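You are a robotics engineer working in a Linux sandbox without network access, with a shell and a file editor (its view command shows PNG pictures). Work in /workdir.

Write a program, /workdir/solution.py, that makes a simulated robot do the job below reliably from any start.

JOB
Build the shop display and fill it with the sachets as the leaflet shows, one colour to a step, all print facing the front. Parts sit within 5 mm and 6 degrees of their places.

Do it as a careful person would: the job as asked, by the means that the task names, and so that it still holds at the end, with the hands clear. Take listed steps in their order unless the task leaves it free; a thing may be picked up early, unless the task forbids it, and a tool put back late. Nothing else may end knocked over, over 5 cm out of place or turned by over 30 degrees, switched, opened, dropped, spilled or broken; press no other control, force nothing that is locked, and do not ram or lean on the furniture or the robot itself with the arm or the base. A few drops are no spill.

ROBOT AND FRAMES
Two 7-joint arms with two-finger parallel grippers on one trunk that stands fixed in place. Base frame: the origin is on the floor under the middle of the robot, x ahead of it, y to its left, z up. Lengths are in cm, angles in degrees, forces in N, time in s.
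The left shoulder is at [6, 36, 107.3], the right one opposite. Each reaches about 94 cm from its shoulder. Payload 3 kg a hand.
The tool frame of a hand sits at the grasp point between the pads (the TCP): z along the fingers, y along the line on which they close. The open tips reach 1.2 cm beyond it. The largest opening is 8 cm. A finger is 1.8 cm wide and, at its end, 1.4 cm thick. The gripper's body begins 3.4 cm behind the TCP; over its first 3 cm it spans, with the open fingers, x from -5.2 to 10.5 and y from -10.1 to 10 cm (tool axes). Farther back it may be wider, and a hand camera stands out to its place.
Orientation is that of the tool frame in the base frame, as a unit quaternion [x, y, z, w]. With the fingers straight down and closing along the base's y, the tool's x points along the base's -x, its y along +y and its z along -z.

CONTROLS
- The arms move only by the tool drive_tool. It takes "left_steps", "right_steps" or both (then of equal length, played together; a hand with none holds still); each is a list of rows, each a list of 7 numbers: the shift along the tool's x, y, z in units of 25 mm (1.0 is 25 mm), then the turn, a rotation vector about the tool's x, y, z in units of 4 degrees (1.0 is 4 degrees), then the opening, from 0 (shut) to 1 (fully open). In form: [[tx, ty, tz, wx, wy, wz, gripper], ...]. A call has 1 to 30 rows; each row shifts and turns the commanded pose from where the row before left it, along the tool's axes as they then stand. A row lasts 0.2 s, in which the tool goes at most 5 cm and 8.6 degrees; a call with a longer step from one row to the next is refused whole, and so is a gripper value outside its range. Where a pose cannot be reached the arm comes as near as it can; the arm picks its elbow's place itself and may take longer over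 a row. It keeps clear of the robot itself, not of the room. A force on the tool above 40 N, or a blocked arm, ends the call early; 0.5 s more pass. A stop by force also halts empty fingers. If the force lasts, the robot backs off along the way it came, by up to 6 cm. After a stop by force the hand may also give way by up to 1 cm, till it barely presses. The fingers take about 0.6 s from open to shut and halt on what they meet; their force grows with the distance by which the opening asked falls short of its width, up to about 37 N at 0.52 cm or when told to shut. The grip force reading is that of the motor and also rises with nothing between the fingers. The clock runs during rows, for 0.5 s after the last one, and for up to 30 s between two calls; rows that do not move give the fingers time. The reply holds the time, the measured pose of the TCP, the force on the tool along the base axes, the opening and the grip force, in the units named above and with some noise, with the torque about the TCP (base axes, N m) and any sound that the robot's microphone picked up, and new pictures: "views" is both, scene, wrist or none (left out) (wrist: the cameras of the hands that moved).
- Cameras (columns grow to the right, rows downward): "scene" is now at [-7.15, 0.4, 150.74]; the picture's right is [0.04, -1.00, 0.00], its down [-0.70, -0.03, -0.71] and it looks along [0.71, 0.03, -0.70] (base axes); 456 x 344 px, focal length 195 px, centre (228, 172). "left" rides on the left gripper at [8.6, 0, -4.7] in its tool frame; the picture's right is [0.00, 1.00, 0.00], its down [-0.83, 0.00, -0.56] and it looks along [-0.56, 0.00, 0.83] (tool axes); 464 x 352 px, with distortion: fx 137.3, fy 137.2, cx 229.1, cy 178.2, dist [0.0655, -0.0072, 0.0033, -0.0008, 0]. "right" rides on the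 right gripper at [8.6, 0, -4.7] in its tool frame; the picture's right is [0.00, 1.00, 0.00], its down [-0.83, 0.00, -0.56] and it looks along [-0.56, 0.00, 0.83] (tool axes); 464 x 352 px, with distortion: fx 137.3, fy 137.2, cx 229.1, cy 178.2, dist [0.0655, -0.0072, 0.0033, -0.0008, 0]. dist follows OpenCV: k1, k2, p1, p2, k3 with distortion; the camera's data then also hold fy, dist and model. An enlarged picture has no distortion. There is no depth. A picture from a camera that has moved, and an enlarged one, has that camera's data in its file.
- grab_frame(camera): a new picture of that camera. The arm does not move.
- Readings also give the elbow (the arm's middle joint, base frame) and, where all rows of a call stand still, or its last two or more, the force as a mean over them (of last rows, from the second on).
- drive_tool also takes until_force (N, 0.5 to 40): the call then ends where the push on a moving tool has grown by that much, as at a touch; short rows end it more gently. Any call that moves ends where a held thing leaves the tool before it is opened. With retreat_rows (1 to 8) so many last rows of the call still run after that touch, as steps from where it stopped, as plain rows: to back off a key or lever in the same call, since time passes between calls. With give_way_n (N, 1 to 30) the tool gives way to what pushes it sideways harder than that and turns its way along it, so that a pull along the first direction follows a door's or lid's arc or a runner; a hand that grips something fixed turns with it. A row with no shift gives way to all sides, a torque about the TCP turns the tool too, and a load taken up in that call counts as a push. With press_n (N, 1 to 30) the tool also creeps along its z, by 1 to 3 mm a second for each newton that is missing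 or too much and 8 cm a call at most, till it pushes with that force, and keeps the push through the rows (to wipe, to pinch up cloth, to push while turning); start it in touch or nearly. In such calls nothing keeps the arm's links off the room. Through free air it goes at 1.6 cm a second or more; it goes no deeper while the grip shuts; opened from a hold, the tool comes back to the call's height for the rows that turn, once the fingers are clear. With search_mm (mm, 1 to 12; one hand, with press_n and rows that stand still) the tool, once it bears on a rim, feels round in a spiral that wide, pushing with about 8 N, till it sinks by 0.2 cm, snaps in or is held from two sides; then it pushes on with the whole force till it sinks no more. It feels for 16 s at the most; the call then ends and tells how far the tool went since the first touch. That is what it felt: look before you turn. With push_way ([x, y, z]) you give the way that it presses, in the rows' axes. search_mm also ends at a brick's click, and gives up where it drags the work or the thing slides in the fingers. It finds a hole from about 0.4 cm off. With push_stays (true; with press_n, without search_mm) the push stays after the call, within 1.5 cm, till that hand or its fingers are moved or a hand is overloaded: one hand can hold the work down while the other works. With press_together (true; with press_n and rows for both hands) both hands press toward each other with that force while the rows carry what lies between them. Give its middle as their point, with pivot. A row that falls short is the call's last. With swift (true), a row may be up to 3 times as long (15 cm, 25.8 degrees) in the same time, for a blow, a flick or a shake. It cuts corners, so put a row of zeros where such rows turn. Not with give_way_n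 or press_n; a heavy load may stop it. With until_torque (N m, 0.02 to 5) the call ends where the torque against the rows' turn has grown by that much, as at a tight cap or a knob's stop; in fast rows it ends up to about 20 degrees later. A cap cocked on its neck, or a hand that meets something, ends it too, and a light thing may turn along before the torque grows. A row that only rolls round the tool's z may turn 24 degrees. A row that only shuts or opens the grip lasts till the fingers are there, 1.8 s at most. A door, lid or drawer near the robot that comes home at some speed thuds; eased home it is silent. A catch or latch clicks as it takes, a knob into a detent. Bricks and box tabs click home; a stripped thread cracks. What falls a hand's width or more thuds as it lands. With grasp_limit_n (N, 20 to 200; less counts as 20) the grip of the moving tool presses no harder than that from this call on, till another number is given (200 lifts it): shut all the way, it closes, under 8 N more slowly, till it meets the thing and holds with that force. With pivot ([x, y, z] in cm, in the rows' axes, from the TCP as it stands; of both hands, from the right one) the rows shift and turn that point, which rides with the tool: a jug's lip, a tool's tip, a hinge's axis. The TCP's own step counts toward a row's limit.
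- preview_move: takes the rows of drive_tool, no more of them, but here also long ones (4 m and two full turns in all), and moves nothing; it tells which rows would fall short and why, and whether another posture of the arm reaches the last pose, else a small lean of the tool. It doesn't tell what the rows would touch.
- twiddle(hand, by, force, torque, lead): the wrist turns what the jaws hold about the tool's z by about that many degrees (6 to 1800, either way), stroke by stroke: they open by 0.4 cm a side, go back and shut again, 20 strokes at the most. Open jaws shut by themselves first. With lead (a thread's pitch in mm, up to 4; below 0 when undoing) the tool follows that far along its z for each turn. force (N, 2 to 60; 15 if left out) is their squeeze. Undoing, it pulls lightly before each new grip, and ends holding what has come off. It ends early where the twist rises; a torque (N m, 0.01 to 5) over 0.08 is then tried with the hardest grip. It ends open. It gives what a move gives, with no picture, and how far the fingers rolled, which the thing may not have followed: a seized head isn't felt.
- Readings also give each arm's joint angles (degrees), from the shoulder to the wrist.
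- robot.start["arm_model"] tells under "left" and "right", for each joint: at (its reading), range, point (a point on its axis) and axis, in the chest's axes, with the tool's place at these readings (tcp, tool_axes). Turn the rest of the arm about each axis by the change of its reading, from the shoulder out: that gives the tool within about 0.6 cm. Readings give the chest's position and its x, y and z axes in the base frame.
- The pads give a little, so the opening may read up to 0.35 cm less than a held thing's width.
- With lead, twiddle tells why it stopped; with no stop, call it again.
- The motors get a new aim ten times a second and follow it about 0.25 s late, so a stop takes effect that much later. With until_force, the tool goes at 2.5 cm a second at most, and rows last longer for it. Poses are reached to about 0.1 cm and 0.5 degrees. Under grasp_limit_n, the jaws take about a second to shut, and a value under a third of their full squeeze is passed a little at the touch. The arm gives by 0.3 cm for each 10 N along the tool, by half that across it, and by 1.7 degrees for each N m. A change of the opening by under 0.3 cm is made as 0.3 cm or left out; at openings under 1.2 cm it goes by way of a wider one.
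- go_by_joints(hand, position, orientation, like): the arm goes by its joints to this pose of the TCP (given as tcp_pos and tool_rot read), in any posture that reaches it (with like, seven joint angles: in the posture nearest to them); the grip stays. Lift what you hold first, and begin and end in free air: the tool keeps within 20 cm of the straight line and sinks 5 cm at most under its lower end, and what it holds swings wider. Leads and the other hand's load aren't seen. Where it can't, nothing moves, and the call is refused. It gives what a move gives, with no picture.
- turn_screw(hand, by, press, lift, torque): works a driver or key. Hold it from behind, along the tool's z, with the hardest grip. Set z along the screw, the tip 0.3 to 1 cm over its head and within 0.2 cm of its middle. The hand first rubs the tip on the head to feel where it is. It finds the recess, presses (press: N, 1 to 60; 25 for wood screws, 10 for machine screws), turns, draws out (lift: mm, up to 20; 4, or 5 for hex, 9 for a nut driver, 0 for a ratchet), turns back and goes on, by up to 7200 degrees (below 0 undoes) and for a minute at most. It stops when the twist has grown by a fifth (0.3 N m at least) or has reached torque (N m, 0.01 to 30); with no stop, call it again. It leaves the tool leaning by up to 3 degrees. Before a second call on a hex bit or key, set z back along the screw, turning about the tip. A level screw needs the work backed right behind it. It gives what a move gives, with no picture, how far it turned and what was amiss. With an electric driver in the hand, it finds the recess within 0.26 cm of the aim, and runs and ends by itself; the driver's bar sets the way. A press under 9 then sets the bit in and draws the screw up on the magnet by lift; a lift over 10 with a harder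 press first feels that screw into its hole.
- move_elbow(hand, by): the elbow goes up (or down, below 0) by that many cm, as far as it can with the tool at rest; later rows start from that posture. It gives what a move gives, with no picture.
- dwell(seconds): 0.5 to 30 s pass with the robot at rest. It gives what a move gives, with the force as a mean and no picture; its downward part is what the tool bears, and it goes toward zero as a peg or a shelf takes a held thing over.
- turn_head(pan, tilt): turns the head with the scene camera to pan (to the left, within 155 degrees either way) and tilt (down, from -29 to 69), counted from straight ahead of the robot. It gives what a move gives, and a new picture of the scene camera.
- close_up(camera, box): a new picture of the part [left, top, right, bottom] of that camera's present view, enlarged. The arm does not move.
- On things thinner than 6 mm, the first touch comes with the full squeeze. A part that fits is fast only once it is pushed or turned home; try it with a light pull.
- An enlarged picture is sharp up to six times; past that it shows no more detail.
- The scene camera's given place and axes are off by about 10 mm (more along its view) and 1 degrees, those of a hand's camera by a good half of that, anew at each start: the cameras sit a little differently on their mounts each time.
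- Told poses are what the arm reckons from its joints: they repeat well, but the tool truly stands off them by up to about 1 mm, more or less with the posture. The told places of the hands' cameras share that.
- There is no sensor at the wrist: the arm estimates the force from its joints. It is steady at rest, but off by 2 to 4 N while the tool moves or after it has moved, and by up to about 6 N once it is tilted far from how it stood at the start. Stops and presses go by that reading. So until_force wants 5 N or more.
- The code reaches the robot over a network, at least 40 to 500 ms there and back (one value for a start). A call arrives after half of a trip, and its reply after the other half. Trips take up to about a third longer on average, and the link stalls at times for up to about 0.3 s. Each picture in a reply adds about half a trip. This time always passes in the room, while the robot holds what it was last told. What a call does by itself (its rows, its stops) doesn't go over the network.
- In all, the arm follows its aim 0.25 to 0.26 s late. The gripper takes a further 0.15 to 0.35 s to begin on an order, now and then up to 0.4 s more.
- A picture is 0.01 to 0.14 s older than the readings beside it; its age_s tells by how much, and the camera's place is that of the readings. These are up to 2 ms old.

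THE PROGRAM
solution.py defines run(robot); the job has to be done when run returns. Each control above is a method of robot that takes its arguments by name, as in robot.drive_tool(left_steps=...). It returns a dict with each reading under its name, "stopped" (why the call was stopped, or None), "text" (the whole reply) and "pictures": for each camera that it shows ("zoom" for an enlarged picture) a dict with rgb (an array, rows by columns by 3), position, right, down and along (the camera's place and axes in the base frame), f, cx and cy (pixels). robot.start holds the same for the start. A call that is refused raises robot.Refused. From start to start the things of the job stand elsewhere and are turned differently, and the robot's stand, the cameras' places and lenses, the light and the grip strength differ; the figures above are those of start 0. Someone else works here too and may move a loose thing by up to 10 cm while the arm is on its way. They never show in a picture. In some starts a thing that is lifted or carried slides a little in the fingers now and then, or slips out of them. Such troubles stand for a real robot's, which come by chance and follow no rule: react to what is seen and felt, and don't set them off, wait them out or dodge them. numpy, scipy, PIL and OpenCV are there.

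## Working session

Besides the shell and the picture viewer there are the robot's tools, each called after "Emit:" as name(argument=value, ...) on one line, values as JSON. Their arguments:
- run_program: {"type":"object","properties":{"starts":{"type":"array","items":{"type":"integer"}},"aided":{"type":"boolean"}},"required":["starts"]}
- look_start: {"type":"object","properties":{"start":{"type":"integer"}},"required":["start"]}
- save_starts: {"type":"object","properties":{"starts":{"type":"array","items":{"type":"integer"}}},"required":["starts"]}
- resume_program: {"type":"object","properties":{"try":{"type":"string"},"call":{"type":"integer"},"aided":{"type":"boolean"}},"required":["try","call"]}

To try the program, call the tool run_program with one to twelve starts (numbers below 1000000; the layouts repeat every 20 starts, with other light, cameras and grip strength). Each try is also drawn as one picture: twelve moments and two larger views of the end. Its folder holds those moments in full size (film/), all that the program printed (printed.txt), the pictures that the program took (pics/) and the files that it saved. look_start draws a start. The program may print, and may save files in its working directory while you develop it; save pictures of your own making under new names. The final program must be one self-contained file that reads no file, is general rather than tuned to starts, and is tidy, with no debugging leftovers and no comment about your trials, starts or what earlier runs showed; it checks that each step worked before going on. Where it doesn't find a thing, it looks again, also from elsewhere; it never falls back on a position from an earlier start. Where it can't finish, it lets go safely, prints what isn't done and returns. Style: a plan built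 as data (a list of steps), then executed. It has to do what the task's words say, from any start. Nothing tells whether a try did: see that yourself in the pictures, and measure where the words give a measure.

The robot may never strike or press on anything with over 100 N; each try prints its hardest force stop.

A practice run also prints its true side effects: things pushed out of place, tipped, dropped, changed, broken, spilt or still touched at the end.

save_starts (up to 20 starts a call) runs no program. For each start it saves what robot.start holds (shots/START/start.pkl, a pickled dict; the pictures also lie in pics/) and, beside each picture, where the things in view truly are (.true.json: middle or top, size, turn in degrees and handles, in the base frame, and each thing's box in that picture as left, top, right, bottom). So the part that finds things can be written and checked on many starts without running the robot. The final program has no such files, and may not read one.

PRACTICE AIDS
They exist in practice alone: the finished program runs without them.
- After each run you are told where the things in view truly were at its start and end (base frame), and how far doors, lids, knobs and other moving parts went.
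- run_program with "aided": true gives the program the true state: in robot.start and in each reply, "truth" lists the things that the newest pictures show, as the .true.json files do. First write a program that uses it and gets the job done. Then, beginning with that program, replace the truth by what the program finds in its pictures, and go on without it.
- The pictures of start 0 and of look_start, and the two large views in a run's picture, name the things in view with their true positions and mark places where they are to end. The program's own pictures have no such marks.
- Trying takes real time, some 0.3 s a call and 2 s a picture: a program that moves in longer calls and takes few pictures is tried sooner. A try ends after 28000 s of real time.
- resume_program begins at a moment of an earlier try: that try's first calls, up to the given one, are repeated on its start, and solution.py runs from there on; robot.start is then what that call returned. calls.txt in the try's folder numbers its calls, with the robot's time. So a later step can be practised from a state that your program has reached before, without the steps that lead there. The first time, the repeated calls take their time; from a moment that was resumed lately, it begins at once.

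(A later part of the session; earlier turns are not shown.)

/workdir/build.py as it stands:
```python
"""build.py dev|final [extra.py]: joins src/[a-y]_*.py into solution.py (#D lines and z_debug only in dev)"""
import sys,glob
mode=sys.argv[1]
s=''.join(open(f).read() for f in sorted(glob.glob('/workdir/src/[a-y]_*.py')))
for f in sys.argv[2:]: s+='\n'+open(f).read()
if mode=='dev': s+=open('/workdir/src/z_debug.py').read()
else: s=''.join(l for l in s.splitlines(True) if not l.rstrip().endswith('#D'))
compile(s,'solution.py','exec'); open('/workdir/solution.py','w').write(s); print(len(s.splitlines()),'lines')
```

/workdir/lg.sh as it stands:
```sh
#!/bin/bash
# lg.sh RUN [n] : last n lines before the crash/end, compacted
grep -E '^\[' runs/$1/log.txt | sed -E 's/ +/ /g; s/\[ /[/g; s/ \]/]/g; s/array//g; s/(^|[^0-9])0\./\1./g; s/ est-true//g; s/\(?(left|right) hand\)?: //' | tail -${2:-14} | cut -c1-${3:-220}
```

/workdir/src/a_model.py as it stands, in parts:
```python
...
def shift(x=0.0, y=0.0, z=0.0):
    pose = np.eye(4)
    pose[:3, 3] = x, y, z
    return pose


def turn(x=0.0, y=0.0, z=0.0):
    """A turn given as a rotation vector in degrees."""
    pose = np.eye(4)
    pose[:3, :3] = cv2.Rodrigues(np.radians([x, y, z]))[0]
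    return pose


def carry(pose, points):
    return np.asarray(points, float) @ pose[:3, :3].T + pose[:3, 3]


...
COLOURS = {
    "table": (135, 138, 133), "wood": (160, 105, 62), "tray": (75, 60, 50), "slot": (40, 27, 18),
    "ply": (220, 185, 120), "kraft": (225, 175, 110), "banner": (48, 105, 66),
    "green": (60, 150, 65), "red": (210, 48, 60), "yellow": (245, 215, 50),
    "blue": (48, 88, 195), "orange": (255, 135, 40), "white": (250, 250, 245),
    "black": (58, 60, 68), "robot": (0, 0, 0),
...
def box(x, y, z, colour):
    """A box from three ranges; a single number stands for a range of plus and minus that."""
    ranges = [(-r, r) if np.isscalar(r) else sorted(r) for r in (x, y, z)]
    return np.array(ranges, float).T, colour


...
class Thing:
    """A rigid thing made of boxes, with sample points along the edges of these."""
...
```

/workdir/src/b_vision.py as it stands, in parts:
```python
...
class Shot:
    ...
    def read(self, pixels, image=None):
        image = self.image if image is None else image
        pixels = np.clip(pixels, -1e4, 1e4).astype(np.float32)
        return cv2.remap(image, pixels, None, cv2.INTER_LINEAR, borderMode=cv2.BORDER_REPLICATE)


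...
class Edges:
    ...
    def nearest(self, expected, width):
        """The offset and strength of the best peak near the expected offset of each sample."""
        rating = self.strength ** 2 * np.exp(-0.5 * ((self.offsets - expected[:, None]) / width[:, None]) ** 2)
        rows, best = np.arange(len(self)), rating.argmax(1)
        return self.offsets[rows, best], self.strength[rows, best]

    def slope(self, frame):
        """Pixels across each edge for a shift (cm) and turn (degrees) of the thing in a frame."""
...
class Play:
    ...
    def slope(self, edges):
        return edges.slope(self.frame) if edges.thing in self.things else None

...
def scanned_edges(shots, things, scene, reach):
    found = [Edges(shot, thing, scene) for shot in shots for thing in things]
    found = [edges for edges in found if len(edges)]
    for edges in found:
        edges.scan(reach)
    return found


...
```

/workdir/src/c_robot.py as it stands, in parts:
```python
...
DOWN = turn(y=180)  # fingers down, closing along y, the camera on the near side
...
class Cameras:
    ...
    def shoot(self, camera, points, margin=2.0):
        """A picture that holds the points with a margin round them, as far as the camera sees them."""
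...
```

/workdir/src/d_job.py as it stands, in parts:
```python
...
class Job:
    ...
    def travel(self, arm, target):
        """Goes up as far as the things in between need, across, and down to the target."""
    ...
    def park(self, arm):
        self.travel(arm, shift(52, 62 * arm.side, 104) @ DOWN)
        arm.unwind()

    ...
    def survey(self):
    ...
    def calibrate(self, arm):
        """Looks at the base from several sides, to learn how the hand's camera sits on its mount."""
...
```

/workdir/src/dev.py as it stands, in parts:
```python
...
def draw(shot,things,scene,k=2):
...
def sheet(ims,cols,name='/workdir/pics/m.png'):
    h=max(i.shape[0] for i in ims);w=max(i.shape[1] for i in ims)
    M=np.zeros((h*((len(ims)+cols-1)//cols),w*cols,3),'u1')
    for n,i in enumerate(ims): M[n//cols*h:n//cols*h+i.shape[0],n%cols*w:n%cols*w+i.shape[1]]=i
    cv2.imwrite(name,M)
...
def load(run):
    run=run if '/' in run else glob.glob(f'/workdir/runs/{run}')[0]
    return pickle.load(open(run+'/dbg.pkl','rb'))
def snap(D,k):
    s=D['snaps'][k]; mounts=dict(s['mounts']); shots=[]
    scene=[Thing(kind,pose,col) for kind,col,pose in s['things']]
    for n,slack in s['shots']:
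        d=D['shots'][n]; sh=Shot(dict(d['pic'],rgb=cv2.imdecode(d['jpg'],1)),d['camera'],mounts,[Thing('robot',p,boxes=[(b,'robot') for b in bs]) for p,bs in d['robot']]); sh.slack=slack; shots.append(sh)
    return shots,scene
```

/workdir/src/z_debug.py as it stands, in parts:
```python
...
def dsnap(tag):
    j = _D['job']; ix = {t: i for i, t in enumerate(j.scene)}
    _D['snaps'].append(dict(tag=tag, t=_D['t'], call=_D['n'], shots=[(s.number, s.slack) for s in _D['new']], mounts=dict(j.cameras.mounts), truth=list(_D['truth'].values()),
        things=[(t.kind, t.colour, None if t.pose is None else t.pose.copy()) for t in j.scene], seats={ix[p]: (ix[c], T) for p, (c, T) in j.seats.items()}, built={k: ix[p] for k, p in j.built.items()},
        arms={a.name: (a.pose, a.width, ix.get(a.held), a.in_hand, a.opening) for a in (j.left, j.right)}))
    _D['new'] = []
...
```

Emit:
run_program(starts=[1,4,15,14,9,19], aided=true)

```text
start 1: the program ran to its end; ended at 425 s after 249 calls; force stops 0; side effects: none; picture: runs/014_start1/film.png
truly, at the start (base frame, cm): display base middle [70.9, 3.0, 73.0], turned -87.0 degrees; stepped side middle [66.3, -35.3, 79.0], turned -90.0 degrees; stepped side middle [66.3, -39.7, 79.0], turned -90.0 degrees; pocket rail middle [73.7, 41.2, 74.0], turned -2.0 degrees; pocket rail middle [73.5, 36.2, 74.0], turned -2.0 degrees; pocket rail middle [73.3, 31.2, 74.0], turned -2.0 degrees; pocket rail middle [73.2, 26.2, 74.0], turned -2.0 degrees; pocket rail middle [73.0, 21.2, 74.0], turned -2.0 degrees; moringa sachet middle [68.3, -26.4, 77.8], turned -90.0 degrees; moringa sachet middle [61.1, -17.0, 77.8], turned -90.0 degrees; roselle sachet middle [71.9, -26.4, 77.8], turned -90.0 degrees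; roselle sachet middle [64.7, -17.0, 77.8], turned -90.0 degrees; lemongrass sachet middle [57.5, -17.0, 77.8], turned -90.0 degrees; lemongrass sachet middle [64.7, -26.4, 77.8], turned -90.0 degrees; blue pea sachet middle [61.1, -26.4, 77.8], turned -90.0 degrees; blue pea sachet middle [71.9, -17.0, 77.8], turned -90.0 degrees
truly, at the end (base frame, cm): display base middle [60.2, 2.3, 73.0], turned -88.0 degrees; stepped side middle [61.2, 12.2, 79.0], turned -88.0 degrees; stepped side middle [62.1, -7.6, 79.0], turned -88.0 degrees; pocket rail middle [66.3, 2.7, 82.4], turned -87.0 degrees; pocket rail middle [63.3, 2.3, 80.8], turned -88.0 degrees; pocket rail middle [60.3, 2.4, 79.2], turned -88.0 degrees; pocket rail middle [57.3, 2.0, 77.6], turned -88.0 degrees; pocket rail middle [54.3, 1.9, 76.0], turned -88.0 degrees; moringa sachet middle [54.2, -2.9, 80.5], turned -88.0 degrees; moringa sachet middle [54.4, 6.6, 80.4], turned -88.0 degrees; roselle sachet middle [57.4, -2.7, 82.1], turned -87.0 degrees; roselle sachet middle [57.1, 6.7, 82.1], turned -87.0 degrees; lemongrass sachet middle [59.6, -17.0, 77.8], turned -90.0 degrees; lemongrass sachet middle [66.8, -26.4, 77.8], turned -90.0 degrees; blue pea sachet middle [63.2, -26.4, 77.8], turned -90.0 degrees; blue pea sachet middle [74.0, -17.1, 77.8], turned -90.0 degrees
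 close on the {part}")
<run_path>.Trouble: the fingers did not close on the yellow sachet

start 4: the program ran to its end; ended at 209 s after 123 calls; force stops 0; side effects: display side1 is still touched; picture: runs/014_start4/film.png
truly, at the start (base frame, cm): display base middle [64.6, -2.1, 73.0], turned -85.0 degrees; stepped side middle [61.3, -40.3, 79.0], turned -90.0 degrees; stepped side middle [61.3, -44.7, 79.0], turned -90.0 degrees; pocket rail middle [68.4, 35.3, 74.0], turned -4.0 degrees; pocket rail middle [68.1, 30.3, 74.0], turned -4.0 degrees; pocket rail middle [67.8, 25.3, 74.0], turned -4.0 degrees; pocket rail middle [67.5, 20.3, 74.0], turned -4.0 degrees; pocket rail middle [67.2, 15.3, 74.0], turned -4.0 degrees; moringa sachet middle [63.3, -31.4, 77.8], turned -90.0 degrees; moringa sachet middle [56.1, -22.0, 77.8], turned -90.0 degrees; roselle sachet middle [66.9, -31.4, 77.8], turned -90.0 degrees; roselle sachet middle [59.7, -22.0, 77.8], turned -90.0 degrees; lemongrass sachet middle [52.5, -22.0, 77.8], turned -90.0 degrees; lemongrass sachet middle [59.7, -31.4, 77.8], turned -90.0 degrees; blue pea sachet middle [56.1, -31.4, 77.8], turned -90.0 degrees; blue pea sachet middle [66.9, -22.0, 77.8], turned -90.0 degrees
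truly, at the end (base frame, cm): display base middle [55.9, -2.7, 73.0], turned -86.0 degrees; stepped side middle [56.7, 7.2, 79.0], turned -86.0 degrees; stepped side middle [58.1, -12.2, 81.6], turned -85.0 degrees; pocket rail middle [68.4, 35.3, 74.0], turned -4.0 degrees; pocket rail middle [68.1, 30.3, 74.0], turned -4.0 degrees; pocket rail middle [67.8, 25.3, 74.0], turned -4.0 degrees; pocket rail middle [67.5, 20.3, 74.0], turned -4.0 degrees; pocket rail middle [67.2, 15.3, 74.0], turned -4.0 degrees; moringa sachet middle [63.3, -31.4, 77.8], turned -90.0 degrees; moringa sachet middle [56.1, -22.0, 77.8], turned -90.0 degrees; roselle sachet middle [66.9, -31.4, 77.8], turned -90.0 degrees; roselle sachet middle [59.7, -22.0, 77.8], turned -90.0 degrees; lemongrass sachet middle [52.5, -22.0, 77.8], turned -90.0 degrees; lemongrass sachet middle [59.7, -31.4, 77.8], turned -90.0 degrees; blue pea sachet middle [56.1, -31.4, 77.8], turned -90.0 degrees; blue pea sachet middle [66.9, -22.0, 77.8], turned -90.0 degrees
{part} does not go into its slot")
<run_path>.Trouble: the side does not go into its slot

start 15: the program ran to its end; ended at 490 s after 266 calls; force stops 0; side effects: shop lemongrass1 is still touched; picture: runs/014_start15/film.png
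truly, at the start (base frame, cm): display base middle [68.0, -2.8, 73.0], turned -88.0 degrees; stepped side middle [62.0, -41.3, 79.0], turned -87.0 degrees; stepped side middle [62.2, -45.7, 79.0], turned -87.0 degrees; pocket rail middle [66.1, 35.4, 74.0], turned 1.0 degrees; pocket rail middle [66.2, 30.4, 74.0], turned 1.0 degrees; pocket rail middle [66.3, 25.4, 74.0], turned 1.0 degrees; pocket rail middle [66.4, 20.4, 74.0], turned 1.0 degrees; pocket rail middle [66.5, 15.4, 74.0], turned 1.0 degrees; moringa sachet middle [63.5, -32.3, 77.8], turned -87.0 degrees; moringa sachet middle [55.7, -23.4, 77.8], turned -87.0 degrees; roselle sachet middle [67.1, -32.1, 77.8], turned -87.0 degrees; roselle sachet middle [59.3, -23.2, 77.8], turned -87.0 degrees; lemongrass sachet middle [52.1, -23.6, 77.8], turned -87.0 degrees; lemongrass sachet middle [59.9, -32.5, 77.8], turned -87.0 degrees; blue pea sachet middle [56.3, -32.7, 77.8], turned -87.0 degrees; blue pea sachet middle [66.5, -22.7, 77.8], turned -87.0 degrees
truly, at the end (base frame, cm): display base middle [54.5, -3.4, 73.0], turned -88.0 degrees; stepped side middle [55.8, 6.5, 79.0], turned -88.0 degrees; stepped side middle [56.3, -13.1, 79.0], turned -88.0 degrees; pocket rail middle [60.7, -3.1, 82.4], turned -88.0 degrees; pocket rail middle [57.7, -3.3, 80.8], turned -89.0 degrees; pocket rail middle [54.7, -3.5, 79.2], turned -88.0 degrees; pocket rail middle [51.6, -3.6, 77.6], turned -88.0 degrees; pocket rail middle [48.7, -3.6, 76.0], turned -89.0 degrees; moringa sachet middle [48.7, -8.2, 80.4], turned -89.0 degrees; moringa sachet middle [48.2, 1.0, 80.4], turned -89.0 degrees; roselle sachet middle [52.0, -8.3, 82.0], turned -89.0 degrees; roselle sachet middle [51.8, 1.1, 82.0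], turned -88.0 degrees; lemongrass sachet middle [54.4, 1.3, 83.6], turned -89.0 degrees; lemongrass sachet middle [61.2, -32.4, 77.8], turned -87.0 degrees; blue pea sachet middle [56.7, -32.7, 77.8], turned -87.0 degrees; blue pea sachet middle [67.9, -22.7, 77.8], turned -87.0 degrees
ng over the {part}")
<run_path>.Trouble: the fingers met something over the yellow sachet

start 14: the program ran to its end; ended at 166 s after 93 calls; force stops 0; side effects: display rail3 is still touched; picture: runs/014_start14/film.png
truly, at the start (base frame, cm): display base middle [68.6, 8.1, 73.0], turned -96.0 degrees; stepped side middle [65.3, -30.4, 79.0], turned -91.0 degrees; stepped side middle [65.2, -34.8, 79.0], turned -91.0 degrees; pocket rail middle [72.8, 45.2, 74.0], turned -1.0 degrees; pocket rail middle [72.7, 40.2, 74.0], turned -1.0 degrees; pocket rail middle [72.7, 35.2, 74.0], turned -1.0 degrees; pocket rail middle [69.9, 29.5, 74.0], turned -4.0 degrees; pocket rail middle [72.6, 25.2, 74.0], turned -1.0 degrees; moringa sachet middle [67.5, -21.6, 77.8], turned -91.0 degrees; moringa sachet middle [60.5, -12.0, 77.8], turned -91.0 degrees; roselle sachet middle [71.1, -21.7, 77.8], turned -91.0 degrees; roselle sachet middle [64.1, -12.1, 77.8], turned -91.0 degrees; lemongrass sachet middle [56.9, -11.9, 77.8], turned -91.0 degrees; lemongrass sachet middle [63.9, -21.5, 77.8], turned -91.0 degrees; blue pea sachet middle [60.3, -21.4, 77.8], turned -91.0 degrees; blue pea sachet middle [71.3, -12.3, 77.8], turned -91.0 degrees
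truly, at the end (base frame, cm): display base middle [58.0, 7.9, 73.0], turned -96.0 degrees; stepped side middle [60.5, 17.5, 79.0], turned -95.0 degrees; stepped side middle [58.5, -2.0, 79.0], turned -96.0 degrees; pocket rail middle [72.8, 45.2, 74.0], turned -1.0 degrees; pocket rail middle [72.7, 40.2, 74.0], turned -1.0 degrees; pocket rail middle [72.7, 35.2, 74.0], turned -1.0 degrees; pocket rail middle [70.0, 29.5, 74.0], turned -4.0 degrees; pocket rail middle [72.6, 25.2, 74.0], turned -1.0 degrees; moringa sachet middle [67.5, -21.6, 77.8], turned -91.0 degrees; moringa sachet middle [60.5, -12.0, 77.8], turned -91.0 degrees; roselle sachet middle [71.1, -21.7, 77.8], turned -91.0 degrees; roselle sachet middle [64.1, -12.1, 77.8], turned -91.0 degrees; lemongrass sachet middle [56.9, -11.9, 77.8], turned -91.0 degrees; lemongrass sachet middle [63.9, -21.5, 77.8], turned -91.0 degrees; blue pea sachet middle [60.3, -21.4, 77.8], turned -91.0 degrees; blue pea sachet middle [71.3, -12.3, 77.8], turned -91.0 degrees
t something over the {part}")
<run_path>.Trouble: the fingers met something over the rail

start 9: the program ran to its end; ended at 256 s after 140 calls; force stops 0; side effects: none; picture: runs/014_start9/film.png
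truly, at the start (base frame, cm): display base middle [66.3, 3.7, 73.0], turned -87.0 degrees; stepped side middle [61.6, -35.9, 79.0], turned -86.0 degrees; stepped side middle [62.0, -40.3, 79.0], turned -86.0 degrees; pocket rail middle [68.8, 40.3, 74.0], turned 0.0 degrees; pocket rail middle [68.8, 35.3, 74.0], turned 0.0 degrees; pocket rail middle [68.8, 30.3, 74.0], turned 0.0 degrees; pocket rail middle [68.8, 25.3, 74.0], turned 0.0 degrees; pocket rail middle [68.8, 20.3, 74.0], turned 0.0 degrees; moringa sachet middle [63.0, -26.9, 77.8], turned -86.0 degrees; moringa sachet middle [55.2, -18.1, 77.8], turned -86.0 degrees; roselle sachet middle [66.6, -26.7, 77.8], turned -86.0 degrees; roselle sachet middle [58.8, -17.8, 77.8], turned -86.0 degrees; lemongrass sachet middle [51.6, -18.3, 77.8], turned -86.0 degrees; lemongrass sachet middle [59.4, -27.2, 77.8], turned -86.0 degrees; blue pea sachet middle [55.9, -27.4, 77.8], turned -86.0 degrees; blue pea sachet middle [66.0, -17.3, 77.8], turned -86.0 degrees
truly, at the end (base frame, cm): display base middle [57.0, 1.7, 73.0], turned -86.0 degrees; stepped side middle [57.8, 11.6, 79.0], turned -86.0 degrees; stepped side middle [59.2, -8.0, 79.0], turned -86.0 degrees; pocket rail middle [68.8, 40.3, 74.0], turned 0.0 degrees; pocket rail middle [68.8, 35.3, 74.0], turned 0.0 degrees; pocket rail middle [65.6, 22.9, 74.0], turned -22.0 degrees; pocket rail middle [54.1, 1.5, 77.6], turned -86.0 degrees; pocket rail middle [51.1, 1.2, 76.0], turned -86.0 degrees; moringa sachet middle [63.0, -26.9, 77.8], turned -86.0 degrees; moringa sachet middle [55.2, -18.1, 77.8], turned -86.0 degrees; roselle sachet middle [66.6, -26.7, 77.8], turned -86.0 degrees; roselle sachet middle [58.8, -17.8, 77.8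], turned -86.0 degrees; lemongrass sachet middle [51.6, -18.3, 77.8], turned -86.0 degrees; lemongrass sachet middle [59.4, -27.2, 77.8], turned -86.0 degrees; blue pea sachet middle [55.9, -27.4, 77.8], turned -86.0 degrees; blue pea sachet middle [66.0, -17.3, 77.8], turned -86.0 degrees
eld} slipped out of the fingers")
<run_path>.Slipped: the rail slipped out of the fingers

start 19: the program ran to its end; ended at 483 s after 279 calls; force stops 0; side effects: shop lemongrass0 is still touched; picture: runs/014_start19/film.png
truly, at the start (base frame, cm): display base middle [68.1, -1.4, 73.0], turned -86.0 degrees; stepped side middle [60.8, -40.7, 79.0], turned -88.0 degrees; stepped side middle [61.0, -45.1, 79.0], turned -88.0 degrees; pocket rail middle [68.3, 36.0, 74.0], turned 0.0 degrees; pocket rail middle [68.3, 31.0, 74.0], turned 0.0 degrees; pocket rail middle [68.3, 26.0, 74.0], turned 0.0 degrees; pocket rail middle [68.3, 21.0, 74.0], turned 0.0 degrees; pocket rail middle [68.3, 16.0, 74.0], turned 0.0 degrees; moringa sachet middle [62.6, -31.7, 77.8], turned -88.0 degrees; moringa sachet middle [55.1, -22.6, 77.8], turned -88.0 degrees; roselle sachet middle [66.2, -31.6, 77.8], turned -88.0 degrees; roselle sachet middle [58.7, -22.4, 77.8], turned -88.0 degrees; lemongrass sachet middle [51.5, -22.7, 77.8], turned -88.0 degrees; lemongrass sachet middle [59.0, -31.8, 77.8], turned -88.0 degrees; blue pea sachet middle [55.4, -32.0, 77.8], turned -88.0 degrees; blue pea sachet middle [65.9, -22.2, 77.8], turned -88.0 degrees
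truly, at the end (base frame, cm): display base middle [56.4, -2.1, 73.0], turned -86.0 degrees; stepped side middle [57.1, 8.0, 79.0], turned -86.0 degrees; stepped side middle [58.5, -11.8, 79.0], turned -86.0 degrees; pocket rail middle [62.4, -1.4, 82.4], turned -86.0 degrees; pocket rail middle [59.4, -1.6, 80.8], turned -86.0 degrees; pocket rail middle [56.4, -2.1, 79.2], turned -86.0 degrees; pocket rail middle [53.4, -2.1, 77.6], turned -86.0 degrees; pocket rail middle [50.4, -2.4, 76.0], turned -86.0 degrees; moringa sachet middle [50.5, -7.0, 80.5], turned -86.0 degrees; moringa sachet middle [50.4, 2.5, 80.4], turned -86.0 degrees; roselle sachet middle [53.9, -6.6, 82.1], turned -86.0 degrees; roselle sachet middle [53.4, 2.8, 82.1], turned -86.0 degrees; lemongrass sachet middle [52.9, -22.8, 77.8], turned -88.0 degrees; lemongrass sachet middle [60.5, -31.9, 77.8], turned -88.0 degrees; blue pea sachet middle [56.9, -32.1, 77.8], turned -88.0 degrees; blue pea sachet middle [67.3, -22.2, 77.8], turned -88.0 degrees
ng over the {part}")
<run_path>.Trouble: the fingers met something over the yellow sachet
```

```bash
cd /workdir; ./lg.sh 014_start9 500 | grep -B4 SLIP; ./lg.sh 014_start1 22 | head -9;  ./lg.sh 014_start4 500 | grep -E "inhand|entry|seat" | cut -c1-170; ./lg.sh 014_start4 12 | head -8
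```

```text
[229 c121 s19] mv l [68.63 30.07 76.3] err [-. -.04 -.03] .4 F [1.4 -.4 -1.] w 2.18 q [-9 43 15 106 -18 33 17]
[229 c121 s19] mouths [([.08, 9.82, 7.6]), ([.08, -9.82, 7.6])]
[233 c122 s19] mv l [68.63 30.07 90.83] err [-.03 . .02] .2 F [.8 -.9 -.8] w 2.18 q [-13 26 19 109 -11 46 12]
[235 c123 s19] mv l [56.93 1.64 83.33] err [7.53 18.43 7.46] 54.8 F [-.7 .4 -.4] w .0 q [-12 24 29 114 -16 45 -4] STOP row 6 the held thing left the tool EXTRA {'heard': 'thud'}
[235 c123 s19] SLIP rail [68.72 30.05 74.] [64.46 20.07 90.79]
[396 c230 s37] mv r [70.68 -26.6 85.09] err [-. -.11 .12] .2 F [-.6 -.2 1.9] w .17 q [-23 36 31 113 -47 24 -47]
[400 c231 s37] mv r [70.68 -26.6 98.8] err [-.03 .01 .11] .2 F [-.1 -.6 .4] w .17 q [-34 22 45 113 -31 36 -60]
[404 c232 s37] mv r [57.53 -2.61 89.8] err [-.02 -.02 .04] .5 F [-1.6 .8 2.2] w .17 q [-10 33 46 111 -32 49 -39]
[404 c235 s37] inhand [-.04 . .14 -. -1.08 .] [.53, .86, .94] <sachet [.07 -.15 -.09] yaw -87.0 tilt 0> <base [.08 -.12 .] yaw -88.0 tilt 0>
[406 c236 s38] mv r [57.6 -3.42 89.55] err [-.04 -.08 .01] .4 F [-1.5 1. .7] w .17 q [-14 33 49 114 -31 44 -40]
[410 c237 s38] mv r [57.57 -2.74 88.24] err [-.02 .01 .07] .3 F [-1.4 -.6 1.1] w .17 q [-9 35 45 110 -34 49 -37]
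[410 c237 s38] entry red sachet .64 [-.01 .07 -.] [-1.4 -.6 1.1]
[412 c238 s38] mv r [57.57 -2.74 86.79] err [. -.02 .05] .3 F [-.4 -.6 2.4] w .17 q [-8 36 44 110 -35 47 -36]
[412 c238 s38] seat [-.02 -. .09 -.29 .11 .09] [-.4 -.6 2.4]
[114 c53 s7] inhand [.06 . .25 -. .67 -.] [.68, .46, .57] <side [-.02 .02 -.26] yaw -85.0 tilt 0> <base [.03 .08 .] yaw -86.0 tilt 0>
[119 c55 s8] entry side .39 [-.03 .03 .05] [-1.3 -1. 5.]
[121 c56 s8] seat [.03 .04 .99 -.24 -.48 .07] [-.7 .2 1.5]
[123 c61 s8] inhand [-.01 -. .03 . .83 .] [.69, .25, .56] <side [-.05 .02 -.24] yaw -85.0 tilt 0> <base [-.02 .09 .] yaw -86.0 tilt 0>
[129 c63 s9] entry side .41 [-.01 . .] [-.8 .2 5.4]
[130 c64 s9] seat [-.03 .03 .96 .23 .22 .02] [. -.9 .2]
[133 c69 s9] inhand [.03 -. -.07 . -.3 .] [.75, .37, .56] <side [-.01 -.02 -.26] yaw -85.0 tilt 1> <base [.02 .04 .] yaw -86.0 tilt 0>
[138 c71 s10] entry side .47 [.06 .05 .02] [-2.7 -.2 6.3]
[140 c72 s10] seat [.05 -.01 .02 -.2 -.06 -.27] [-.5 -1.2 .3]
[164 c87 s12] inhand [-.14 -. .09 -. 1.18 -.] [.66, .21, .74] <side [.16 .03 -.02] yaw -85.0 tilt 0> <base [.03 .05 .] yaw -86.0 tilt 0>
[170 c89 s13] entry side .21 [.01 -.05 -.] [-2.7 -1.3 .8]
[172 c94 s13] inhand [.01 -. .08 . 2.05 .] [.66, .09, .76] <side [.07 . -.1] yaw -85.0 tilt 0> <base [.03 .05 .] yaw -86.0 tilt 0>
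[178 c96 s14] entry side .45 [-.09 -. .07] [-1.6 -.6 7.7]
[180 c97 s14] seat [-.06 -. .74 -.06 -.61 -.16] [-1.7 -.7 1.9]
[182 c102 s14] inhand [-.1 -. .05 -. -1.64 -.] [.68, .14, .7] <side [.24 .01 -.13] yaw -85.0 tilt 4> <base [.02 .06 .] yaw -86.0 tilt 0>
[188 c104 s15] entry side .27 [-.02 -.03 -.02] [-1. -.1 2.3]
[191 c109 s15] inhand [-.01 . .04 . 1.62 -.] [.67, .16, .77] <side [.22 -.03 -.14] yaw -85.0 tilt 1> <base [.07 .04 .] yaw -86.0 tilt 0>
[196 c111 s16] entry side .55 [-.03 .04 .1] [-1.9 -.4 4.9]
[198 c112 s16] seat [.01 . .66 -.27 -.62 -.33] [-1.1 -.6 1.4]
[200 c117 s16] inhand [.02 -. -.02 . -1.73 -.] [.65, .21, .73] <side [.17 .02 -.18] yaw -85.0 tilt 4> <base [.05 .05 .] yaw -86.0 tilt 0>
[206 c119 s17] entry side .37 [-.03 -.02 -.] [-.2 .9 1.1]
[198 c112 s16] mv r [61.08 -12.03 81.54] err [-.06 -.01 .55] .8 F [-1.1 -.6 1.4] w .59 q [-4 32 24 121 -53 20 60] STOP row 3 touch
[198 c112 s16] seat [.01 . .66 -.27 -.62 -.33] [-1.1 -.6 1.4]
[199 c113 s16] mv r [61.02 -12.04 83.83] err [.13 -.03 -.01] .7 F [. -.1 -1.7] w .59 q [-6 30 27 122 -49 22 56]
[200 c114 s16] mv r [61.1 -12.06 83.8] err [.05 . .] .5 F [. .8 -1.4] w .59 q [-6 30 28 122 -48 22 55]
[200 c117 s16] inhand [.02 -. -.02 . -1.73 -.] [.65, .21, .73] <side [.17 .02 -.18] yaw -85.0 tilt 4> <base [.05 .05 .] yaw -86.0 tilt 0>
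[203 c118 s17] mv r [61.2 -12.04 83.31] err [.08 . -.01] .4 F [-.6 .2 .2] w .59 q [-8 32 30 120 -43 26 50]
[206 c119 s17] mv r [61.08 -12.07 82.08] err [.19 -.02 .3] .5 F [-.2 .9 1.1] w .59 q [-6 32 27 120 -47 23 54] STOP row 13 touch
[206 c119 s17] entry side .37 [-.03 -.02 -.] [-.2 .9 1.1]
```

```bash
cd /workdir && cat > src/x1.py <<'E'
def run(robot):
    job = Job(robot)
    job.survey()
    for arm in (job.left, job.right):
        job.calibrate(arm)
        job.travel(arm, shift(45, 25 * arm.side, 88) @ turn(z=-90 * arm.side) @ DOWN)
        for s in (1, -1):
            job.cameras.shoot(arm.name, carry(arm.pose, [(0, 4.5 * s, 0.3)]), 2.0)
        dsnap("fingers")
        job.park(arm)
E
python3 build.py dev src/x1.py
```

```text
1224 lines
```

Emit:
run_program(starts=[4,18,15], aided=true)

```text
start 4: the program ran to its end; ended at 62 s after 33 calls; force stops 0; side effects: none; picture: runs/015_start4/film.png
truly, at the start (base frame, cm): display base middle [64.6, -2.1, 73.0], turned -85.0 degrees; stepped side middle [61.3, -40.3, 79.0], turned -90.0 degrees; stepped side middle [61.3, -44.7, 79.0], turned -90.0 degrees; pocket rail middle [68.4, 35.3, 74.0], turned -4.0 degrees; pocket rail middle [68.1, 30.3, 74.0], turned -4.0 degrees; pocket rail middle [67.8, 25.3, 74.0], turned -4.0 degrees; pocket rail middle [67.5, 20.3, 74.0], turned -4.0 degrees; pocket rail middle [67.2, 15.3, 74.0], turned -4.0 degrees; moringa sachet middle [63.3, -31.4, 77.8], turned -90.0 degrees; moringa sachet middle [56.1, -22.0, 77.8], turned -90.0 degrees; roselle sachet middle [66.9, -31.4, 77.8], turned -90.0 degrees; roselle sachet middle [59.7, -22.0, 77.8], turned -90.0 degrees; lemongrass sachet middle [52.5, -22.0, 77.8], turned -90.0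 degrees; lemongrass sachet middle [59.7, -31.4, 77.8], turned -90.0 degrees; blue pea sachet middle [56.1, -31.4, 77.8], turned -90.0 degrees; blue pea sachet middle [66.9, -22.0, 77.8], turned -90.0 degrees
truly, at the end (base frame, cm): display base middle [64.6, -2.1, 73.0], turned -85.0 degrees; stepped side middle [61.3, -40.3, 79.0], turned -90.0 degrees; stepped side middle [61.3, -44.7, 79.0], turned -90.0 degrees; pocket rail middle [68.4, 35.3, 74.0], turned -4.0 degrees; pocket rail middle [68.1, 30.3, 74.0], turned -4.0 degrees; pocket rail middle [67.8, 25.3, 74.0], turned -4.0 degrees; pocket rail middle [67.5, 20.3, 74.0], turned -4.0 degrees; pocket rail middle [67.2, 15.3, 74.0], turned -4.0 degrees; moringa sachet middle [63.3, -31.4, 77.8], turned -90.0 degrees; moringa sachet middle [56.1, -22.0, 77.8], turned -90.0 degrees; roselle sachet middle [66.9, -31.4, 77.8], turned -90.0 degrees; roselle sachet middle [59.7, -22.0, 77.8], turned -90.0 degrees; lemongrass sachet middle [52.5, -22.0, 77.8], turned -90.0 degrees; lemongrass sachet middle [59.7, -31.4, 77.8], turned -90.0 degrees; blue pea sachet middle [56.1, -31.4, 77.8], turned -90.0 degrees; blue pea sachet middle [66.9, -22.0, 77.8], turned -90.0 degrees

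start 18: the program ran to its end; ended at 66 s after 34 calls; force stops 0; side effects: none; picture: runs/015_start18/film.png
truly, at the start (base frame, cm): display base middle [80.9, -6.5, 73.0], turned -90.0 degrees; stepped side middle [76.3, -45.3, 79.0], turned -90.0 degrees; stepped side middle [76.3, -49.7, 79.0], turned -90.0 degrees; pocket rail middle [84.9, 30.3, 74.0], turned 0.0 degrees; pocket rail middle [84.9, 25.3, 74.0], turned 0.0 degrees; pocket rail middle [84.9, 20.3, 74.0], turned 0.0 degrees; pocket rail middle [85.0, 15.3, 74.0], turned 0.0 degrees; pocket rail middle [85.0, 10.3, 74.0], turned 0.0 degrees; moringa sachet middle [78.3, -36.4, 77.8], turned -90.0 degrees; moringa sachet middle [71.1, -27.0, 77.8], turned -90.0 degrees; roselle sachet middle [81.9, -36.4, 77.8], turned -90.0 degrees; roselle sachet middle [74.7, -27.0, 77.8], turned -90.0 degrees; lemongrass sachet middle [67.5, -27.0, 77.8], turned -90.0 degrees; lemongrass sachet middle [74.7, -36.4, 77.8], turned -90.0 degrees; blue pea sachet middle [71.1, -36.4, 77.8], turned -90.0 degrees; blue pea sachet middle [81.9, -27.0, 77.8], turned -90.0 degrees
truly, at the end (base frame, cm): display base middle [80.9, -6.5, 73.0], turned -90.0 degrees; stepped side middle [76.3, -45.3, 79.0], turned -90.0 degrees; stepped side middle [76.3, -49.7, 79.0], turned -90.0 degrees; pocket rail middle [84.9, 30.3, 74.0], turned 0.0 degrees; pocket rail middle [84.9, 25.3, 74.0], turned 0.0 degrees; pocket rail middle [84.9, 20.3, 74.0], turned 0.0 degrees; pocket rail middle [85.0, 15.3, 74.0], turned 0.0 degrees; pocket rail middle [85.0, 10.3, 74.0], turned 0.0 degrees; moringa sachet middle [78.3, -36.4, 77.8], turned -90.0 degrees; moringa sachet middle [71.1, -27.0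, 77.8], turned -90.0 degrees; roselle sachet middle [81.9, -36.4, 77.8], turned -90.0 degrees; roselle sachet middle [74.7, -27.0, 77.8], turned -90.0 degrees; lemongrass sachet middle [67.5, -27.0, 77.8], turned -90.0 degrees; lemongrass sachet middle [74.7, -36.4, 77.8], turned -90.0 degrees; blue pea sachet middle [71.1, -36.4, 77.8], turned -90.0 degrees; blue pea sachet middle [81.9, -27.0, 77.8], turned -90.0 degrees

start 15: the program ran to its end; ended at 62 s after 33 calls; force stops 0; side effects: none; picture: runs/015_start15/film.png
truly, at the start (base frame, cm): display base middle [68.0, -2.8, 73.0], turned -88.0 degrees; stepped side middle [62.0, -41.3, 79.0], turned -87.0 degrees; stepped side middle [62.2, -45.7, 79.0], turned -87.0 degrees; pocket rail middle [66.1, 35.4, 74.0], turned 1.0 degrees; pocket rail middle [66.2, 30.4, 74.0], turned 1.0 degrees; pocket rail middle [66.3, 25.4, 74.0], turned 1.0 degrees; pocket rail middle [66.4, 20.4, 74.0], turned 1.0 degrees; pocket rail middle [66.5, 15.4, 74.0], turned 1.0 degrees; moringa sachet middle [63.5, -32.3, 77.8], turned -87.0 degrees; moringa sachet middle [55.7, -23.4, 77.8], turned -87.0 degrees; roselle sachet middle [67.1, -32.1, 77.8], turned -87.0 degrees; roselle sachet middle [59.3, -23.2, 77.8], turned -87.0 degrees; lemongrass sachet middle [52.1, -23.6, 77.8], turned -87.0 degrees; lemongrass sachet middle [59.9, -32.5, 77.8], turned -87.0 degrees; blue pea sachet middle [56.3, -32.7, 77.8], turned -87.0 degrees; blue pea sachet middle [66.5, -22.7, 77.8], turned -87.0 degrees
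truly, at the end (base frame, cm): display base middle [68.0, -2.8, 73.0], turned -88.0 degrees; stepped side middle [62.0, -41.3, 79.0], turned -87.0 degrees; stepped side middle [62.2, -45.7, 79.0], turned -87.0 degrees; pocket rail middle [66.1, 35.4, 74.0], turned 1.0 degrees; pocket rail middle [66.2, 30.4, 74.0], turned 1.0 degrees; pocket rail middle [66.3, 25.4, 74.0], turned 1.0 degrees; pocket rail middle [66.4, 20.4, 74.0], turned 1.0 degrees; pocket rail middle [66.5, 15.4, 74.0], turned 1.0 degrees; moringa sachet middle [63.5, -32.3, 77.8], turned -87.0 degrees; moringa sachet middle [55.7, -23.4, 77.8], turned -87.0 degrees; roselle sachet middle [67.1, -32.1, 77.8], turned -87.0 degrees; roselle sachet middle [59.3, -23.2, 77.8], turned -87.0 degrees; lemongrass sachet middle [52.1, -23.6, 77.8], turned -87.0 degrees; lemongrass sachet middle [59.9, -32.5, 77.8], turned -87.0 degrees; blue pea sachet middle [56.3, -32.7, 77.8], turned -87.0 degrees; blue pea sachet middle [66.5, -22.7, 77.8], turned -87.0 degrees
```

```bash
cd /workdir && cat > /tmp/t.py <<'E'
exec(open('/workdir/src/dev.py').read())
ims=[]
for r in (4,18,15):
    D=load(f'015_start{r}')
    for k,a in ((2,'left'),(4,'right')):
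        shots,scene=snap(D,k); pose,w=D['snaps'][k]['arms'][a][:2]
        pads=Thing('pads',pose,boxes=[box(0.875,(s*w/2,s*(w/2+0.8)),(-0.62,1.19),'black') for s in (1,-1)])
        for s in shots:
            s.robot_parts=[]; ims.append(draw(s,[pads],[],0.8))
sheet(ims,4)
E
python3 /tmp/t.py
```

```text
(no output)
```

View /workdir/pics/m.png

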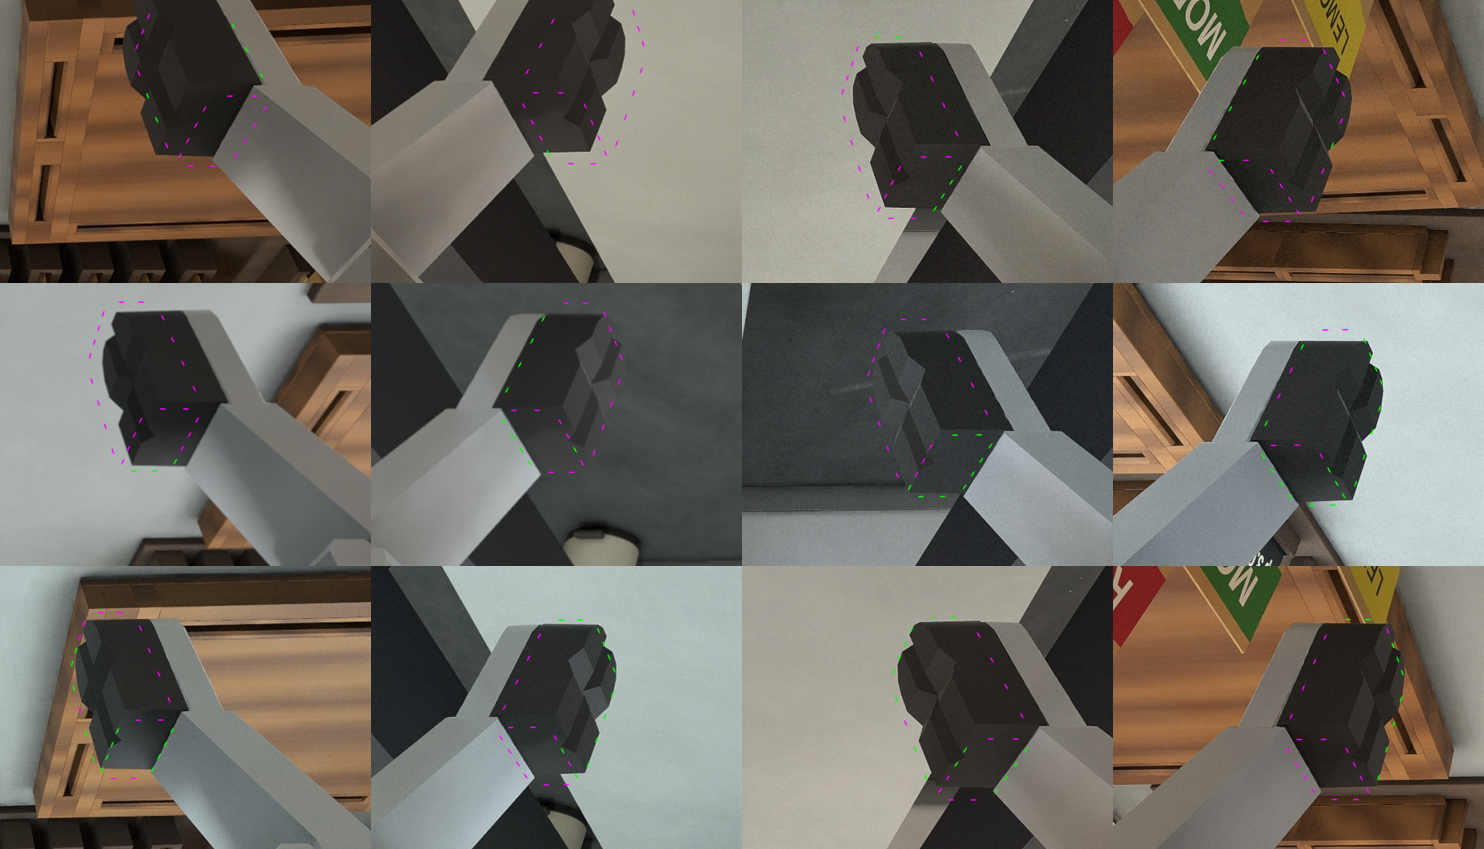

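```bash
cd /workdir && cat > /tmp/t.py <<'E'
exec(open('/workdir/src/dev.py').read())
COLOURS.update(pad=(45,45,45),finger=(170,170,170))
def tips(pose,w,Y=0.93,Z0=-0.45,Z1=1.07,X=0.86):
    return Thing('tips',pose,boxes=[box(X,(s*(w/2+.25),s*(w/2+Y)),(Z0,Z1),'pad') for s in (1,-1)]),Thing('robot',pose,boxes=[box(X-.002,(s*(w/2+Y),s*(w/2+1.4)),(-1.5,Z1),'finger') for s in (1,-1)])
ims=[]
for r in (4,18,15):
    D=load(f'015_start{r}')
    for k,a in ((2,'left'),(4,'right')):
        shots,scene=snap(D,k); pose,w=D['snaps'][k]['arms'][a][:2]
        pads,fg=tips(pose,w); out=[]
        for s in shots:
            s.robot_parts=[]; ims.append(draw(s,[pads],[fg],0.6))
            e=scanned_edges([s],[pads],[fg],.5)[0]; o,st=e.nearest(np.zeros(len(e)),.2*e.scale); L=carry(inverse(pose),e.points); J=e.slope(pose)
            Y=np.abs(L[:,1])>w/2+.9
            for m,j in ((Y&(e.axes==2),1),(Y&(e.axes==0),1),((e.axes==1)&(L[:,2]>0),2),((e.axes==1)&(L[:,2]<0)&(L[:,0]<0),2),((e.axes==1)&(L[:,2]<0)&(L[:,0]>0),2)):
                m=m&(st>.3); out.append(np.median(o[m]/J[m,j]) if m.any() else np.nan)
        print(r,a,w,np.array(out))
sheet(ims[:6],6)
E
python3 /tmp/t.py
```

```text
4 left 8.0 [-0.17 -0.28   nan  0.02 -0.19 -0.39 -0.26   nan -0.01 -0.52]
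4 right 8.0 [ 0.24  0.16  0.03 -0.04  0.    0.08  0.14  0.01 -0.06 -0.26]
18 left 8.01 [ 0.26  0.24 -0.06 -0.1    nan  0.04  0.02 -0.08   nan -0.29]
18 right 8.01 [ 0.11  0.13 -0.1  -0.13 -0.09  0.   -0.01 -0.07 -0.2  -0.34]
15 left 8.0 [ 0.11  0.02 -0.   -0.04 -0.39 -0.04  0.08  0.05   nan -0.32]
15 right 8.0 [ 0.16  0.04  0.06  0.37 -0.15 -0.03  0.09  0.07 -0.01 -0.16]
```

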